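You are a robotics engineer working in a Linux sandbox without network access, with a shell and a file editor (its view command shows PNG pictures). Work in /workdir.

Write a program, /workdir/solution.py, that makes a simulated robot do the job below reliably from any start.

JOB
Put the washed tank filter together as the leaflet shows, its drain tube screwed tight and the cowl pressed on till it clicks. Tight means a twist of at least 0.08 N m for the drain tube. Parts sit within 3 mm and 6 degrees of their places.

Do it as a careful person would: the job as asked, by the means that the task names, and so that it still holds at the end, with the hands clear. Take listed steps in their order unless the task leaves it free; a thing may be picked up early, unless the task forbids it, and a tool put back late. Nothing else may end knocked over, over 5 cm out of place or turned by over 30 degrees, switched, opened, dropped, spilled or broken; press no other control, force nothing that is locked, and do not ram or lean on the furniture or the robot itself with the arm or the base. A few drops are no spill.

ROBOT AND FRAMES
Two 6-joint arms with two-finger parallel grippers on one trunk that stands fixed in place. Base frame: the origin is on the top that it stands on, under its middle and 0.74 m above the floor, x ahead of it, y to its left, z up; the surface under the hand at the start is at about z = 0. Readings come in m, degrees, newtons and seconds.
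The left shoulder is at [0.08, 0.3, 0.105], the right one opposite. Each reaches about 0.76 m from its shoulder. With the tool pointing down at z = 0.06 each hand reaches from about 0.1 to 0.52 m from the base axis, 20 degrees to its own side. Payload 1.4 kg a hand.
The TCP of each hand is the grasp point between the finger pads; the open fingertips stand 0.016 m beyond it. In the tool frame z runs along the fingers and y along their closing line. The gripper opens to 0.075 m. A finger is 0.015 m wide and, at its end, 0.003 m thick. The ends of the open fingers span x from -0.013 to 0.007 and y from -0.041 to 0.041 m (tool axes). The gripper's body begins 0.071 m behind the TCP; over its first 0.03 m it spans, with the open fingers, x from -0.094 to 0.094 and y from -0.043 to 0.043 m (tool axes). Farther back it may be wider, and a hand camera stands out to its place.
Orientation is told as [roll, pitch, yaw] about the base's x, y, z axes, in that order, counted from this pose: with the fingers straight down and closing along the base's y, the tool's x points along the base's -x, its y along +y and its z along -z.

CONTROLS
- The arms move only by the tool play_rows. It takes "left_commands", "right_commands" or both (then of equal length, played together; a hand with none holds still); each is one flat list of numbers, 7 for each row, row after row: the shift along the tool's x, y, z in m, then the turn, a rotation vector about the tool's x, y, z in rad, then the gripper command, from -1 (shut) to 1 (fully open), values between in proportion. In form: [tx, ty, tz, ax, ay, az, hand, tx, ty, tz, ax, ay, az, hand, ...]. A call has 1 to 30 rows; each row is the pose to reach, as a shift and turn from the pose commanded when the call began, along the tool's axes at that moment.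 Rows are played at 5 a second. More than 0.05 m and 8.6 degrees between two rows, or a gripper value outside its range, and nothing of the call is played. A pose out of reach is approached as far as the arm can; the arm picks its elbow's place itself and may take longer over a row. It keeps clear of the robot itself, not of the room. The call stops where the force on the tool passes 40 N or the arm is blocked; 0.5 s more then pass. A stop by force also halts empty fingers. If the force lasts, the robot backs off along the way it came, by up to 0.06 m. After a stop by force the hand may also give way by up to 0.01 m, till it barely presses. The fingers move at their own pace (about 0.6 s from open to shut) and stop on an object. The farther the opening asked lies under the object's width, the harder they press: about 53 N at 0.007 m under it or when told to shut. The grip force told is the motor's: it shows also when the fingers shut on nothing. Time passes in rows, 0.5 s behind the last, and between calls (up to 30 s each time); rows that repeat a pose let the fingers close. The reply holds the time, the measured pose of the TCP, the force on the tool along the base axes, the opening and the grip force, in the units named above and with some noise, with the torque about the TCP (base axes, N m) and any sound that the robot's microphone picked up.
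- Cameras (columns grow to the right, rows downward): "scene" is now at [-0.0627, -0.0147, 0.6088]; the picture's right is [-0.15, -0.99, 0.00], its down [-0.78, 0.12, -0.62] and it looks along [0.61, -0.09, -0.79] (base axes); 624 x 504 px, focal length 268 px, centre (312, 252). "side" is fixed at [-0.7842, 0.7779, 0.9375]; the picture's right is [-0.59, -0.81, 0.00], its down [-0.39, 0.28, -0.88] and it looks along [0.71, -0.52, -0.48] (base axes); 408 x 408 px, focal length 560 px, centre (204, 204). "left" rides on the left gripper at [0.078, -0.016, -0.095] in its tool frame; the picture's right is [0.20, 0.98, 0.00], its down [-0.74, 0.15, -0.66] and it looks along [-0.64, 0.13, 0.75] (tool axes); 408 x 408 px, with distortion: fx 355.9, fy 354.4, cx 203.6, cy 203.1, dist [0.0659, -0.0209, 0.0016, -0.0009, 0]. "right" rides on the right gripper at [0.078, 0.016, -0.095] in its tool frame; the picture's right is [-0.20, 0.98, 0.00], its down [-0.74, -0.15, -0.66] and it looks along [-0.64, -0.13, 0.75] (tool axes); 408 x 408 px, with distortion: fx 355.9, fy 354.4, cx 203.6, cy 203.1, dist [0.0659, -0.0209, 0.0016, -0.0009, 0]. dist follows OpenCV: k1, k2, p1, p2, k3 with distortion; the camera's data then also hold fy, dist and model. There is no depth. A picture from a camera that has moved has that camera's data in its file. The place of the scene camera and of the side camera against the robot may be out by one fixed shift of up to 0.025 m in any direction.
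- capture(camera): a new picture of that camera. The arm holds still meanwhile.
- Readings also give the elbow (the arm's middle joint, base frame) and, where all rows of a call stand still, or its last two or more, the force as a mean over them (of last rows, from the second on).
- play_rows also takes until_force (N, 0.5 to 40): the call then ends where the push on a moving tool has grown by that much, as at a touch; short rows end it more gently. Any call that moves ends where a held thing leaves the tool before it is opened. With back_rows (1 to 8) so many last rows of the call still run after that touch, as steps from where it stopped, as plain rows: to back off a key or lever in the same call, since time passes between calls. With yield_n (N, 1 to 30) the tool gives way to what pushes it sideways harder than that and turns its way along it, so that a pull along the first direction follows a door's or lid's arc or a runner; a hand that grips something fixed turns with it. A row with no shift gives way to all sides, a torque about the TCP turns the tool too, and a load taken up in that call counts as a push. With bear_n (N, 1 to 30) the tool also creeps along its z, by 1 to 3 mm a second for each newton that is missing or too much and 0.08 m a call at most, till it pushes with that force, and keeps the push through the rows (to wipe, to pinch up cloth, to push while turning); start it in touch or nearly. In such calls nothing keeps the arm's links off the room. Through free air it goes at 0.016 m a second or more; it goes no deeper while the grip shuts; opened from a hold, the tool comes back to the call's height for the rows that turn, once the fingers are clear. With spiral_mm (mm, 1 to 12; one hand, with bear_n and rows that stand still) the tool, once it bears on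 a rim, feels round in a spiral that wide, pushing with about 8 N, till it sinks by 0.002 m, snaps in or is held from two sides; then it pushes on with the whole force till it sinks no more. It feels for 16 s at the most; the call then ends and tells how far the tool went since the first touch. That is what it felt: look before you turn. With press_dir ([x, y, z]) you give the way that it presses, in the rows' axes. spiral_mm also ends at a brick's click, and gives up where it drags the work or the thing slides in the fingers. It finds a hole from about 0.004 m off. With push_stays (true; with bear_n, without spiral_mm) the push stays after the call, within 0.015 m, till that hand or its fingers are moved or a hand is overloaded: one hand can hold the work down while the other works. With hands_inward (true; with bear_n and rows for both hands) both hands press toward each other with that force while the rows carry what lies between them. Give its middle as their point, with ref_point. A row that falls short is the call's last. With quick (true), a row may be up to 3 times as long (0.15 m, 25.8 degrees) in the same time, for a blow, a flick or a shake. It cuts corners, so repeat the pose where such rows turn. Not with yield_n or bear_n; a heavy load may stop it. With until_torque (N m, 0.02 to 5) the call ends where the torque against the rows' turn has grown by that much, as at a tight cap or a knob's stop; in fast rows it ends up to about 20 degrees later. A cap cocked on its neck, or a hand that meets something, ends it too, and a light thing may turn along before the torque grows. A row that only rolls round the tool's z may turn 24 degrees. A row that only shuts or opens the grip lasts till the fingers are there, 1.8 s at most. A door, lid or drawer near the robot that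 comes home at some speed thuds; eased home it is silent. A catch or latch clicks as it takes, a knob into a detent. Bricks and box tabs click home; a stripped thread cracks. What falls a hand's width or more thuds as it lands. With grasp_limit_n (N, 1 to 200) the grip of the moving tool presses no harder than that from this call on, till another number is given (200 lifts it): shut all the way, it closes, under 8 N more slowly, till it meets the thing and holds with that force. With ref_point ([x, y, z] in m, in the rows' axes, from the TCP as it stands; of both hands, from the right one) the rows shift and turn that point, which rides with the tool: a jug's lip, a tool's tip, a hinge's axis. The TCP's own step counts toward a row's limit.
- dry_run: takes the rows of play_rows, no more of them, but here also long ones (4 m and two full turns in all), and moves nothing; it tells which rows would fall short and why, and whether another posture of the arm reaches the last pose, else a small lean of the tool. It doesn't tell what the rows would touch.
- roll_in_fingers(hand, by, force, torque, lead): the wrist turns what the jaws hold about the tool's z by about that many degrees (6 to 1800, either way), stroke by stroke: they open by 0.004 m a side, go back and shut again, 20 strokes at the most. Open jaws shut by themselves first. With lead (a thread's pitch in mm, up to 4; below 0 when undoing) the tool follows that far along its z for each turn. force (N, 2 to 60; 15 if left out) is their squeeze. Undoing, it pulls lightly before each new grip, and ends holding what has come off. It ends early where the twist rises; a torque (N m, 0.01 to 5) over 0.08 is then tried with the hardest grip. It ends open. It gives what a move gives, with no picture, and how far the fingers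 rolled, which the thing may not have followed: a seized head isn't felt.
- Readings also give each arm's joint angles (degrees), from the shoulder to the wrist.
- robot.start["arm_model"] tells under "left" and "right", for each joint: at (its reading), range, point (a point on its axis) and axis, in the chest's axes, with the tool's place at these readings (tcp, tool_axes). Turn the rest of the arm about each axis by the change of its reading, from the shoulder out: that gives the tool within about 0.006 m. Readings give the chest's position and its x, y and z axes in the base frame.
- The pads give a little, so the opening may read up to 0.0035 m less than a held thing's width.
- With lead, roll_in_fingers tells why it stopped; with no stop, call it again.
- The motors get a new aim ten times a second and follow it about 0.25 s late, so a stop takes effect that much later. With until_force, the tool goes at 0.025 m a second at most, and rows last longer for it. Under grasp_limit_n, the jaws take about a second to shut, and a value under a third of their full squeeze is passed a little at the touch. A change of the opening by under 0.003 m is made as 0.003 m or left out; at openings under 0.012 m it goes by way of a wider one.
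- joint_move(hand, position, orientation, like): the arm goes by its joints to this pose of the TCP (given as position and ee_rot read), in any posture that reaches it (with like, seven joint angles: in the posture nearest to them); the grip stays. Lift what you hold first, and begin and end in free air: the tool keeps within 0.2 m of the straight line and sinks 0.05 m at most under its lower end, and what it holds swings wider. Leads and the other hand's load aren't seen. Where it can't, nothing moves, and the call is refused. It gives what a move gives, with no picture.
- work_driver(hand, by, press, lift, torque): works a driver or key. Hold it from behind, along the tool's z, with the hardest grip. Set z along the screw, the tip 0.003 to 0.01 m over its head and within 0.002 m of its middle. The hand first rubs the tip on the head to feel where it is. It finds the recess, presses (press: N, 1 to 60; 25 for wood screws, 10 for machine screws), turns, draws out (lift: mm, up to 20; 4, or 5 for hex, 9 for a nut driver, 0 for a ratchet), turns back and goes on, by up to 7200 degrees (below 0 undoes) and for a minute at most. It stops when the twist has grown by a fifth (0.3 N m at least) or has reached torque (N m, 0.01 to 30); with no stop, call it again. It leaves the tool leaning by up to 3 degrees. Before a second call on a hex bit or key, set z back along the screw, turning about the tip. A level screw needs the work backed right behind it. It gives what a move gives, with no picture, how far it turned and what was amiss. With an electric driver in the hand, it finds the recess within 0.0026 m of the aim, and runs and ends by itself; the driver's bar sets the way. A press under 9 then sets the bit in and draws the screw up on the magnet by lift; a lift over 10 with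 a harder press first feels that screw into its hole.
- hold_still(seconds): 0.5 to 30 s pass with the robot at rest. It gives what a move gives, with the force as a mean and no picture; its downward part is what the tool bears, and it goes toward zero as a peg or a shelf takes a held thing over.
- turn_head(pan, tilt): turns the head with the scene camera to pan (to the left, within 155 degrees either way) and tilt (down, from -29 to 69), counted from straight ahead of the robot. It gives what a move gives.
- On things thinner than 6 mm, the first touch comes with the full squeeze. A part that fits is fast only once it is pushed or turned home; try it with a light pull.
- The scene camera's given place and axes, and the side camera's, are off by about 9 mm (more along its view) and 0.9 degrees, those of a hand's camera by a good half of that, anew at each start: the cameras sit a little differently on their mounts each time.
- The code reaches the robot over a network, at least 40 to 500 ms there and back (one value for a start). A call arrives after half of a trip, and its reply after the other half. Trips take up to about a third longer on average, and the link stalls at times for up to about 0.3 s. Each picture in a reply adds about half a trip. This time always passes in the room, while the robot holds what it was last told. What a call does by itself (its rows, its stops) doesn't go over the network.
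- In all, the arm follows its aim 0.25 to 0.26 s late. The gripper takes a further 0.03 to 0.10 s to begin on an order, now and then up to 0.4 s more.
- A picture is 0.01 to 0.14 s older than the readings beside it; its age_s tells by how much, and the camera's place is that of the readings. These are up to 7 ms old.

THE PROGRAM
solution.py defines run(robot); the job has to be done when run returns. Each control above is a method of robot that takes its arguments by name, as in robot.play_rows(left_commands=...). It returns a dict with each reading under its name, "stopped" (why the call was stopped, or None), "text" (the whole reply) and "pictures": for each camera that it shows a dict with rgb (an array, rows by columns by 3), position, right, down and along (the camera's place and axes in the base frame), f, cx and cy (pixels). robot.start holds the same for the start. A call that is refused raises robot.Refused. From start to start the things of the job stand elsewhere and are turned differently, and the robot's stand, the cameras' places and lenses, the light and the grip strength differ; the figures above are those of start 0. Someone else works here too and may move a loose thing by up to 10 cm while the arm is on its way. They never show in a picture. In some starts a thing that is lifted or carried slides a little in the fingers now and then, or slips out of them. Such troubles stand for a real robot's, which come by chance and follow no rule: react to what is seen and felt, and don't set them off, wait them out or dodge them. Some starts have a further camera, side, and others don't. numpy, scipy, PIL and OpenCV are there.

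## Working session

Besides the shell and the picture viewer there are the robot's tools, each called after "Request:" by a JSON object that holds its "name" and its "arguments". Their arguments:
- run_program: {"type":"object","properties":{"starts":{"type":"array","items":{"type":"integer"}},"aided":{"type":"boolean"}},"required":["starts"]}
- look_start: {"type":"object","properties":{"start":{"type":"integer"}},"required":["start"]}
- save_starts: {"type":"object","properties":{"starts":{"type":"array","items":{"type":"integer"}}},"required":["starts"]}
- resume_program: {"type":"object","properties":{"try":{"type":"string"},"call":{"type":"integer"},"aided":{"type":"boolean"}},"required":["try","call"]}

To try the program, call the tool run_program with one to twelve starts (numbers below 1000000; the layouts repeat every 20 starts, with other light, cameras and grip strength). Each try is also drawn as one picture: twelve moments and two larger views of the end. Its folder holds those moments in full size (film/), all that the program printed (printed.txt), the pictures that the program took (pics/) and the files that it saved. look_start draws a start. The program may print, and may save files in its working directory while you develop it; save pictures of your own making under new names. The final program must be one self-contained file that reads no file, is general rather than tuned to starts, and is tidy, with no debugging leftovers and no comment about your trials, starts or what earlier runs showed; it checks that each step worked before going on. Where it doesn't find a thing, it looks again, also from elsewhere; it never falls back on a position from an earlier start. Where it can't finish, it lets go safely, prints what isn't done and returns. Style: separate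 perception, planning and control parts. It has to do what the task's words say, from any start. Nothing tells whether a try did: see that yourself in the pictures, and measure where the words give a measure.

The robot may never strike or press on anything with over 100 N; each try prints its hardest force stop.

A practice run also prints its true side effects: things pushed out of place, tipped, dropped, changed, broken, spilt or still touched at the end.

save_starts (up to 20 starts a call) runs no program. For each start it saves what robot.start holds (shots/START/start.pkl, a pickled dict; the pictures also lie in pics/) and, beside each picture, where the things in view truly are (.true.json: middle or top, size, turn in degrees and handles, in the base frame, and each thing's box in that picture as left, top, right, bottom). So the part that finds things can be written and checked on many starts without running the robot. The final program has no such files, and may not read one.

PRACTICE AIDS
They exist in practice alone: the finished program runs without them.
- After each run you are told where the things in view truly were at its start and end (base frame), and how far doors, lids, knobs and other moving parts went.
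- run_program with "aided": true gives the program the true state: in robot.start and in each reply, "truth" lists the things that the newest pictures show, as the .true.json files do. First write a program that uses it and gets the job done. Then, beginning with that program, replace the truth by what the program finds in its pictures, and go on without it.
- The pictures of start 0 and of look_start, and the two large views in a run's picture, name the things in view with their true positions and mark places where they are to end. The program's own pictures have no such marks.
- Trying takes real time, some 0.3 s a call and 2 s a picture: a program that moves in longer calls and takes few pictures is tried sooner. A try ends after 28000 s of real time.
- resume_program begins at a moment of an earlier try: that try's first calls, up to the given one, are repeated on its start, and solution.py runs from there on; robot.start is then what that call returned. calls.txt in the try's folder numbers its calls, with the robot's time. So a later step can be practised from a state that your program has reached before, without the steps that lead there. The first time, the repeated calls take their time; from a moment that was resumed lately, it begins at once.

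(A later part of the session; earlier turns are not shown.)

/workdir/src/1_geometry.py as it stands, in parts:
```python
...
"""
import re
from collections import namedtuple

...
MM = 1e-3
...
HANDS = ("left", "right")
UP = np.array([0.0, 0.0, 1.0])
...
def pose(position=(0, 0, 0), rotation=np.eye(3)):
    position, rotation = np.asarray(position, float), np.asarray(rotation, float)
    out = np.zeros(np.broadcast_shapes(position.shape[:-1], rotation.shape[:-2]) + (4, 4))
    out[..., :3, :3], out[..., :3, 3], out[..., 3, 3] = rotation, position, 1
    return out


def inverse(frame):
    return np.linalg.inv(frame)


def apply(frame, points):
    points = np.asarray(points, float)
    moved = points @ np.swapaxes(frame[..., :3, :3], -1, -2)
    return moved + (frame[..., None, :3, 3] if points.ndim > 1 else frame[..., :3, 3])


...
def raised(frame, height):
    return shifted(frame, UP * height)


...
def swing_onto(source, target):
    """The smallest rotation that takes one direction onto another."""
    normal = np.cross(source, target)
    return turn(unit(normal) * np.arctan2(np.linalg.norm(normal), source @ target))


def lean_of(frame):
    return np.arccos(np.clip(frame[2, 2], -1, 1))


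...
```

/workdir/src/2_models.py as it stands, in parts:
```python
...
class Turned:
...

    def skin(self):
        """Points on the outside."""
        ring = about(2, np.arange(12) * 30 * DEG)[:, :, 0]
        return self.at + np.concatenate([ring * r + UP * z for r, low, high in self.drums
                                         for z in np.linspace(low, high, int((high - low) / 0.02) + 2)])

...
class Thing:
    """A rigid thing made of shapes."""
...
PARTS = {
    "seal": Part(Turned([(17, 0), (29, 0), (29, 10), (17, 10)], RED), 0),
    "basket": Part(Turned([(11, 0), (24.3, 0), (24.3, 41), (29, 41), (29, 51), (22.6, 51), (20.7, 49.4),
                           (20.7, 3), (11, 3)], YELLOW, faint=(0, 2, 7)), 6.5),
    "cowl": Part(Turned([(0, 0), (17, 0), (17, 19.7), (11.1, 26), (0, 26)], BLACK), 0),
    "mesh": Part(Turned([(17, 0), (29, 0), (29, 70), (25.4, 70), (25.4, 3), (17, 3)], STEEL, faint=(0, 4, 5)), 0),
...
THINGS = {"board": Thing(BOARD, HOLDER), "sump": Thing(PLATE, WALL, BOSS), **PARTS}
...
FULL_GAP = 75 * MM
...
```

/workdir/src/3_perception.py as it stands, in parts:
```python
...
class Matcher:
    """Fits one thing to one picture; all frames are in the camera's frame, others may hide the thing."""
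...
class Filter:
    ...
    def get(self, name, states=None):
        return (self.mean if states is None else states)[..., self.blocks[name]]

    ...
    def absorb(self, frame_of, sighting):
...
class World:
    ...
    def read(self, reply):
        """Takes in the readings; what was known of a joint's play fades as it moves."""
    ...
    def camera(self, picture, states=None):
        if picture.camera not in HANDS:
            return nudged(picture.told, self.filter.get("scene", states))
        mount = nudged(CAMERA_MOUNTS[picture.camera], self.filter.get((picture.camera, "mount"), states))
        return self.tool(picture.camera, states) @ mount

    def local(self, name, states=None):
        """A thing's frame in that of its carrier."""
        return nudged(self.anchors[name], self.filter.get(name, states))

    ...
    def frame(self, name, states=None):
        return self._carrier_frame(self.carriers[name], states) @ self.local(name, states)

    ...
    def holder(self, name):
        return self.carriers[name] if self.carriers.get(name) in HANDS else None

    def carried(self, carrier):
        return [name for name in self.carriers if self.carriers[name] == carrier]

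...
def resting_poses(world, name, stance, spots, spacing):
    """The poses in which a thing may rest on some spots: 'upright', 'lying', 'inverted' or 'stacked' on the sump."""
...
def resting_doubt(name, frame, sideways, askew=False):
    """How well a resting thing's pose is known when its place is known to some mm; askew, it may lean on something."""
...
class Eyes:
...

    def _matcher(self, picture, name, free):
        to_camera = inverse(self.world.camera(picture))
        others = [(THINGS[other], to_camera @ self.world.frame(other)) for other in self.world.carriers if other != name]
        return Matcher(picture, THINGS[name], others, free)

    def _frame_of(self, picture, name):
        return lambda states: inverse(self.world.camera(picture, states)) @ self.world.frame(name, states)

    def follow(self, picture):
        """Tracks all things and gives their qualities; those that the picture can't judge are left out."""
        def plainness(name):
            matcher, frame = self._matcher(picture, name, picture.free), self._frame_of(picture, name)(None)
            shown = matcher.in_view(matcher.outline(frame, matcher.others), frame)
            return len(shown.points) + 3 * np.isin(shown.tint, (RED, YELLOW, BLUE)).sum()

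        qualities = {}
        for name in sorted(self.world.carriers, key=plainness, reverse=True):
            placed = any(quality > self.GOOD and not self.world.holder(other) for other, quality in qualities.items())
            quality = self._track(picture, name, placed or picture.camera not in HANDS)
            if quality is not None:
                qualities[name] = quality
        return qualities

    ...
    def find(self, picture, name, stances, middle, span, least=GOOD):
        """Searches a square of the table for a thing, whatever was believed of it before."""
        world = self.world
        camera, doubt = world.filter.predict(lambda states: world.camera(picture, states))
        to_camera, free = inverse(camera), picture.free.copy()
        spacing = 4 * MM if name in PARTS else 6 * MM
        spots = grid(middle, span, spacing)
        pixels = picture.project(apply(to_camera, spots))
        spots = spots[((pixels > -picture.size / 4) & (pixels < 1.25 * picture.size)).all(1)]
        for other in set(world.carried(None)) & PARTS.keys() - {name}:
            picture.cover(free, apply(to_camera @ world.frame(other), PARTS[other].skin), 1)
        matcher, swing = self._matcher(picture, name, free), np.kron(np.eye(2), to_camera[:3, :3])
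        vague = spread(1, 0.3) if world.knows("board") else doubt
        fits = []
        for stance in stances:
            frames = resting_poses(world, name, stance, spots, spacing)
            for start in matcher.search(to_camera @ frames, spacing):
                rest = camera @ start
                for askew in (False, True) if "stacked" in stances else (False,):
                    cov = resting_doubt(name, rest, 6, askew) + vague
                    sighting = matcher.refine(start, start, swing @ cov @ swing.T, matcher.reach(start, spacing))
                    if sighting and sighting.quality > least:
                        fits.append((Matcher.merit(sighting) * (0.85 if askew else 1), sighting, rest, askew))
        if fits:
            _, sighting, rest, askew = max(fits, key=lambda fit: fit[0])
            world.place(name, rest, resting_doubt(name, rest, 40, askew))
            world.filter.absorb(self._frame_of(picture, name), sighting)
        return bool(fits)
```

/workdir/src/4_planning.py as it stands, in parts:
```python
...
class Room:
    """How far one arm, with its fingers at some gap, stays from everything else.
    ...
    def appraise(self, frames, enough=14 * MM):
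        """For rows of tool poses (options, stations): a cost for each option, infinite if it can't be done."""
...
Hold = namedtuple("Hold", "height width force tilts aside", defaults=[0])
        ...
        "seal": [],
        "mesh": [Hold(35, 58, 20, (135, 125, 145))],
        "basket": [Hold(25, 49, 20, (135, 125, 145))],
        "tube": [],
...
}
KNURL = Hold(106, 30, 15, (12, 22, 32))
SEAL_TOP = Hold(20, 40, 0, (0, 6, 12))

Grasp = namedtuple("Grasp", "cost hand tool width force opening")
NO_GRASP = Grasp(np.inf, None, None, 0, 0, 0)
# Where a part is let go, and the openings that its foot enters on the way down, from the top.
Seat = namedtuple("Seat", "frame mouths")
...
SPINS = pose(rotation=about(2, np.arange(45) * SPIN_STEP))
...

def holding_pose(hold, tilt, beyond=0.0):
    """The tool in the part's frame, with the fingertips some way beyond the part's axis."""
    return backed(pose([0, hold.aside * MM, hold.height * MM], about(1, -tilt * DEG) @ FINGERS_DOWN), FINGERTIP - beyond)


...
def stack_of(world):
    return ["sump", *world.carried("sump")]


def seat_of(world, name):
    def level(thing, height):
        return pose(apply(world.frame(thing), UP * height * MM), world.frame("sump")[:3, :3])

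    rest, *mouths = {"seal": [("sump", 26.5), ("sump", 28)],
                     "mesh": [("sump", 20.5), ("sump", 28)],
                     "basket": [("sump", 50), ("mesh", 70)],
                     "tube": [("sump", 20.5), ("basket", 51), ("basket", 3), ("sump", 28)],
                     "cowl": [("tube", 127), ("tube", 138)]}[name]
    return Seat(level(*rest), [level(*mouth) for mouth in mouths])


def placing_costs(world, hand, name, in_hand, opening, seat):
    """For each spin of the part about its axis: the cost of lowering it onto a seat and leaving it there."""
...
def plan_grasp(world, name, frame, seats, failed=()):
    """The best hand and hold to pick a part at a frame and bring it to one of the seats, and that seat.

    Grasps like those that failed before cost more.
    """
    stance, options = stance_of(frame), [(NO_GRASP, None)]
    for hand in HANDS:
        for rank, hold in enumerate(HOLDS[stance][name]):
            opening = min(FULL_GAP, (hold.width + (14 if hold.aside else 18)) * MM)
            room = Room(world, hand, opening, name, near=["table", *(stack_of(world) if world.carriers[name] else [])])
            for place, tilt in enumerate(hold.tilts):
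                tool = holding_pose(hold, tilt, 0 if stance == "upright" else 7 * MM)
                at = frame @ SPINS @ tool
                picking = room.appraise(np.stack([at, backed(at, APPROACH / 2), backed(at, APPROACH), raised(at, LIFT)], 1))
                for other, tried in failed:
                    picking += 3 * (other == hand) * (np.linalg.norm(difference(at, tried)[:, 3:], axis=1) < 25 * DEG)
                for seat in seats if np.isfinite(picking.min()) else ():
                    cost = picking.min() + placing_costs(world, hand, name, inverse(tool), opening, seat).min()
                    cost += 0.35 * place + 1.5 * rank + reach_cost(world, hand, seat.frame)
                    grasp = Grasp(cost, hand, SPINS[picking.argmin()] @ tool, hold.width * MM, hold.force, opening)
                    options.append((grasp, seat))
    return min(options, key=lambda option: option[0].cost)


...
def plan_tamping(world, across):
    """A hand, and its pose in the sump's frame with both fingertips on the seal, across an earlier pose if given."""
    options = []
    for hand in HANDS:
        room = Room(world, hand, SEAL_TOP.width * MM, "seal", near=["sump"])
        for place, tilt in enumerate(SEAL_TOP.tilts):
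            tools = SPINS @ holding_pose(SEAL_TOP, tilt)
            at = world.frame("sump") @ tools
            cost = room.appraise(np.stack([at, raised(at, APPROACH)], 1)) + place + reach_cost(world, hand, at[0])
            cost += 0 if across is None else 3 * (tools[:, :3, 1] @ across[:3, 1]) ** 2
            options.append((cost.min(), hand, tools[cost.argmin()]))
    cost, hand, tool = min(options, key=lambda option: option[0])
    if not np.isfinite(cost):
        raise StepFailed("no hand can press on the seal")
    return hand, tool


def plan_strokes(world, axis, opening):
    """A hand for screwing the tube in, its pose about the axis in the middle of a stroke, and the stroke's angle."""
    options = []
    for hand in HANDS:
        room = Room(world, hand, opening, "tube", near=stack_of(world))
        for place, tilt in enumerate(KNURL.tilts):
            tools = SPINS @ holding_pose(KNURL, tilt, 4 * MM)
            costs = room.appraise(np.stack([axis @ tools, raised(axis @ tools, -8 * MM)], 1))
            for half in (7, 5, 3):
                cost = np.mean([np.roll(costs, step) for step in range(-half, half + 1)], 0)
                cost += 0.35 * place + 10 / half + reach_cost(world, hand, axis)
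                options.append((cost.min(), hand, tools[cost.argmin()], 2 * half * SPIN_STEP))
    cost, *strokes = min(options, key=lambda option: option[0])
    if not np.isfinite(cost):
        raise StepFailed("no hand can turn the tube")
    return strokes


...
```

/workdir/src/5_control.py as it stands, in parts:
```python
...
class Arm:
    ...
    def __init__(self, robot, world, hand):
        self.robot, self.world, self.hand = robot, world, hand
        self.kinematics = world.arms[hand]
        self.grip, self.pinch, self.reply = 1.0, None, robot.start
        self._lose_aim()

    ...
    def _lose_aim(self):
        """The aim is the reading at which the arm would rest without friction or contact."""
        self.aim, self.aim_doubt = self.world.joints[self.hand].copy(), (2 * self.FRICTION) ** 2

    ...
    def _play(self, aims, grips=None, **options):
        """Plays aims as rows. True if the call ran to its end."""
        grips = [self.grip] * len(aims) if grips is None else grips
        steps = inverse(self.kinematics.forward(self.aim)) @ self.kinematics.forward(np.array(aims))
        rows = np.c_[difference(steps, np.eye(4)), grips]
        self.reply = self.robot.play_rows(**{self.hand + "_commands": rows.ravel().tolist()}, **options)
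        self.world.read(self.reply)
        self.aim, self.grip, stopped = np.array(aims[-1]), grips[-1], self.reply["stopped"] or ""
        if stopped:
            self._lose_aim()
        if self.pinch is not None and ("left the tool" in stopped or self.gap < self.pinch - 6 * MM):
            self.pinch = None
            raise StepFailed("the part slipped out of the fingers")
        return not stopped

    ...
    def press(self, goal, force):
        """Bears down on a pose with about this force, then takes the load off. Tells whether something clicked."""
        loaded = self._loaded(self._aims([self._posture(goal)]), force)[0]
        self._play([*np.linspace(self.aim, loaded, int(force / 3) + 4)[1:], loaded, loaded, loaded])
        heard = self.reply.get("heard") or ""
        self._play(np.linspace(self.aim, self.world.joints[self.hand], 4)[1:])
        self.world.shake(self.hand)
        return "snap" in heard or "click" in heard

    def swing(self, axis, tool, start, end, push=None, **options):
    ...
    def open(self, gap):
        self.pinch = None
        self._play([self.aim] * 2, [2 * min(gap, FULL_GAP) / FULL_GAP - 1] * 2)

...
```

```bash
cd /workdir && python3 - <<'EOF'
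import re
def sub(path, old, new, count=1):
    s = open(path).read()
    assert s.count(old) >= 1, (path, old)
    if count == 1: assert s.count(old) == 1, (path, old, s.count(old))
    open(path, 'w').write(s.replace(old, new))

sub('src/1_geometry.py', 'import re\n', 'import copy\n')
sub('src/1_geometry.py', '''def lean_of(frame):''', '''def unspun(frame, like):
    """The frame of a round thing, spun about its own axis to be as near to another frame as can be."""
    return pose(frame[:3, 3], swing_onto(like[:3, 2], frame[:3, 2]) @ like[:3, :3])


def lean_of(frame):''')

# models
sub('src/2_models.py', '''    def skin(self):
''', '''    def moved_to(self, point):
        twin = copy.copy(self)
        twin.at = point
        return twin

    def skin(self):
''')

# perception
sub('src/3_perception.py', '''    def _matcher(self, picture, name, free):
        to_camera = inverse(self.world.camera(picture))
        others = [(THINGS[other], to_camera @ self.world.frame(other)) for other in self.world.carriers if other != name]
        return Matcher(picture, THINGS[name], others, free)
''', '''    def _matcher(self, picture, name, free, riders=()):
        """A matcher for a thing, taken as one with the parts named as its riders."""
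        world, to_camera = self.world, inverse(self.world.camera(picture))
        others = [(THINGS[other], to_camera @ world.frame(other)) for other in world.carriers.keys() - {name, *riders}]
        shapes = [PARTS[rider].shapes[0].moved_to(world.local(rider)[:3, 3]) for rider in riders]
        return Matcher(picture, Thing(*THINGS[name].shapes, *shapes) if riders else THINGS[name], others, free)
''')
sub('src/3_perception.py', '''        qualities = {}
        for name in sorted(self.world.carriers, key=plainness, reverse=True):
''', '''        names = [name for name in self.world.carriers if picture.camera in HANDS or not self.world.holder(name)]
        qualities = {}
        for name in sorted(names, key=plainness, reverse=True):
''')
sub('src/3_perception.py', '''        """Searches a square of the table for a thing, whatever was believed of it before."""''',
 '''        """Searches a square of the table for a thing, whatever was believed of it before. Gives the quality, or 0."""''')
sub('src/3_perception.py', '''        matcher, swing = self._matcher(picture, name, free), np.kron(np.eye(2), to_camera[:3, :3])
''', '''        matcher, swing = self._matcher(picture, name, free, world.carried(name)), np.kron(np.eye(2), to_camera[:3, :3])
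''')
sub('src/3_perception.py', '''        for stance in stances:
            frames = resting_poses(world, name, stance, spots, spacing)
''', '''        for stance, patch in itertools.product(stances, np.array_split(spots, len(spots) // 5000 + 1)):
            frames = resting_poses(world, name, stance, patch, spacing)
''')
sub('src/3_perception.py', '''        if fits:
            _, sighting, rest, askew = max(fits, key=lambda fit: fit[0])
            world.place(name, rest, resting_doubt(name, rest, 40, askew))
            world.filter.absorb(self._frame_of(picture, name), sighting)
        return bool(fits)''', '''        if not fits:
            return 0
        _, sighting, rest, askew = max(fits, key=lambda fit: fit[0])
        world.place(name, rest, resting_doubt(name, rest, 40, askew))
        world.filter.absorb(self._frame_of(picture, name), sighting)
        return sighting.quality''')
sub('src/1_geometry.py', 'import copy\n', 'import copy\nimport itertools\n')

# planning
sub('src/4_planning.py', '''        "mesh": [Hold(35, 58, 20, (135, 125, 145))],
''', '''        "mesh": [],
''')
sub('src/4_planning.py', '''Grasp = namedtuple("Grasp", "cost hand tool width force opening")
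NO_GRASP = Grasp(np.inf, None, None, 0, 0, 0)
''', '''Grasp = namedtuple("Grasp", "cost hand tool width force")
NO_GRASP = Grasp(np.inf, None, None, 0, 0)
''')
sub('src/4_planning.py', '''def holding_pose(''', '''def opening_for(width):
    return min(FULL_GAP, width + 17 * MM)


def holding_pose(''')
sub('src/4_planning.py', '''    def level(thing, height):
        return pose(apply(world.frame(thing), UP * height * MM), world.frame("sump")[:3, :3])

    rest, *mouths = {"seal": [("sump", 26.5), ("sump", 28)],
                     "mesh": [("sump", 20.5), ("sump", 28)],
                     "basket": [("sump", 50), ("mesh", 70)],
                     "tube": [("sump", 20.5), ("basket", 51), ("basket", 3), ("sump", 28)],
                     "cowl": [("tube", 127), ("tube", 138)]}[name]
    return Seat(level(*rest), [level(*mouth) for mouth in mouths])


def placing_costs(world, hand, name, in_hand, opening, seat):''', '''    rest, *mouths = {"seal": [("sump", 26.5), ("sump", 28)],
                     "mesh": [("sump", 20.5), ("sump", 28)],
                     "basket": [("mesh", 29), ("mesh", 70)],
                     "tube": [("sump", 20.5), ("basket", 51), ("basket", 3), ("sump", 28)],
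                     "cowl": [("tube", 127), ("tube", 138)]}[name]
    return Seat(level(world, *rest), [level(world, *mouth) for mouth in mouths])


def placing_costs(world, hand, name, in_hand, opening, seat):''')
sub('src/4_planning.py', '''def seat_of(world, name):''', '''def level(world, name, height):
    """The upright frame on a thing's axis, some mm over its foot."""
    return pose(apply(world.frame(name), UP * height * MM))


def seat_of(world, name):''')
sub('src/4_planning.py', '''            opening = min(FULL_GAP, (hold.width + (14 if hold.aside else 18)) * MM)
''', '''            opening = opening_for(hold.width * MM)
''')
sub('src/4_planning.py', 'hold.width * MM, hold.force, opening)', 'hold.width * MM, hold.force)')
sub('src/4_planning.py', '''    """A hand, and its pose in the sump's frame with both fingertips on the seal, across an earlier pose if given."""''',
 '''    """A hand, and its pose over the sump's middle with both fingertips on the seal, across an earlier pose if given."""''')
sub('src/4_planning.py', '''            at = world.frame("sump") @ tools
''', '''            at = level(world, "sump", 0) @ tools
''')
sub('src/4_planning.py', '''def plan_strokes(world, axis, opening):
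    """A hand for screwing the tube in, its pose about the axis in the middle of a stroke, and the stroke's angle."""
    options = []
    for hand in HANDS:
        room = Room(world, hand, opening, "tube", near=stack_of(world))
        for place, tilt in enumerate(KNURL.tilts):
            tools = SPINS @ holding_pose(KNURL, tilt, 4 * MM)
            costs = room.appraise(np.stack([axis @ tools, raised(axis @ tools, -8 * MM)], 1))
''', '''def plan_strokes(world):
    """A hand for screwing the tube in, its pose over the sump's middle halfway through a stroke, and the stroke's angle."""
    options, axis = [], level(world, "sump", 0)
    for hand in HANDS:
        room = Room(world, hand, opening_for(KNURL.width * MM), "tube", near=stack_of(world))
        for place, tilt in enumerate(KNURL.tilts):
            tools = SPINS @ holding_pose(KNURL, tilt, 4 * MM)
            costs = room.appraise(np.stack([axis @ tools, raised(axis @ tools, -3 * MM)], 1))
''')
sub('src/4_planning.py', 'KNURL = Hold(106, 30, 15, (12, 22, 32))\n', '# These two are measured from the foot of the sump.\nKNURL = Hold(124, 30, 15, (12, 22, 32))\n')

# control
sub('src/5_control.py', '''        self.grip, self.pinch, self.reply = 1.0, None, robot.start
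''', '''        self.grip, self.pinch, self.clicks, self.reply = 1.0, None, 0, robot.start
''')
sub('src/5_control.py', '''        if stopped:
            self._lose_aim()
''', '''        self.clicks += any(sound in (self.reply.get("heard") or "") for sound in ("snap", "click"))
        if stopped:
            self._lose_aim()
''')
sub('src/5_control.py', '''then takes the load off. Tells whether something clicked."""''', '''then takes the load off."""''')
sub('src/5_control.py', '''        heard = self.reply.get("heard") or ""
''', '')
sub('src/5_control.py', '''        return "snap" in heard or "click" in heard
''', '')
EOF
python3 - <<'EOF'
import pickle
L=pickle.load(open('/workdir/runs/018_start5/log.pkl','rb'))
for c in L['calls']:
    if c and c[2].get('heard'): print(c[0], repr(c[2]['heard']))
import glob
for f in glob.glob('/workdir/runs/01[2-7]*/log.pkl')+glob.glob('/workdir/runs/021*/log.pkl'):
    L=pickle.load(open(f,'rb'))
    for i,c in enumerate(L['calls']):
        if c and (c[2].get('heard') or c[2].get('stopped')): print(f[-20:],i,c[0], repr(c[2].get('heard')), '|', c[2].get('stopped'))
EOF
```

```text
play_rows 'snap'
s/014_start5/log.pkl 120 play_rows None | stopped in row 7 (left hand): the held thing left the tool; the commanded pose is now the measured one
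s/012_start5/log.pkl 17 play_rows None | stopped in row 7 (left hand): the held thing left the tool; the commanded pose is now the measured one
s/021_start5/log.pkl 276 play_rows None | stopped in row 11 (left hand): the torque grew by the amount asked; the commanded pose is now the measured one
s/021_start5/log.pkl 283 play_rows None | stopped in row 2 (left hand): the torque grew by the amount asked; the commanded pose is now the measured one
s/021_start5/log.pkl 291 play_rows None | stopped in row 3 (left hand): the torque grew by the amount asked; the commanded pose is now the measured one
```

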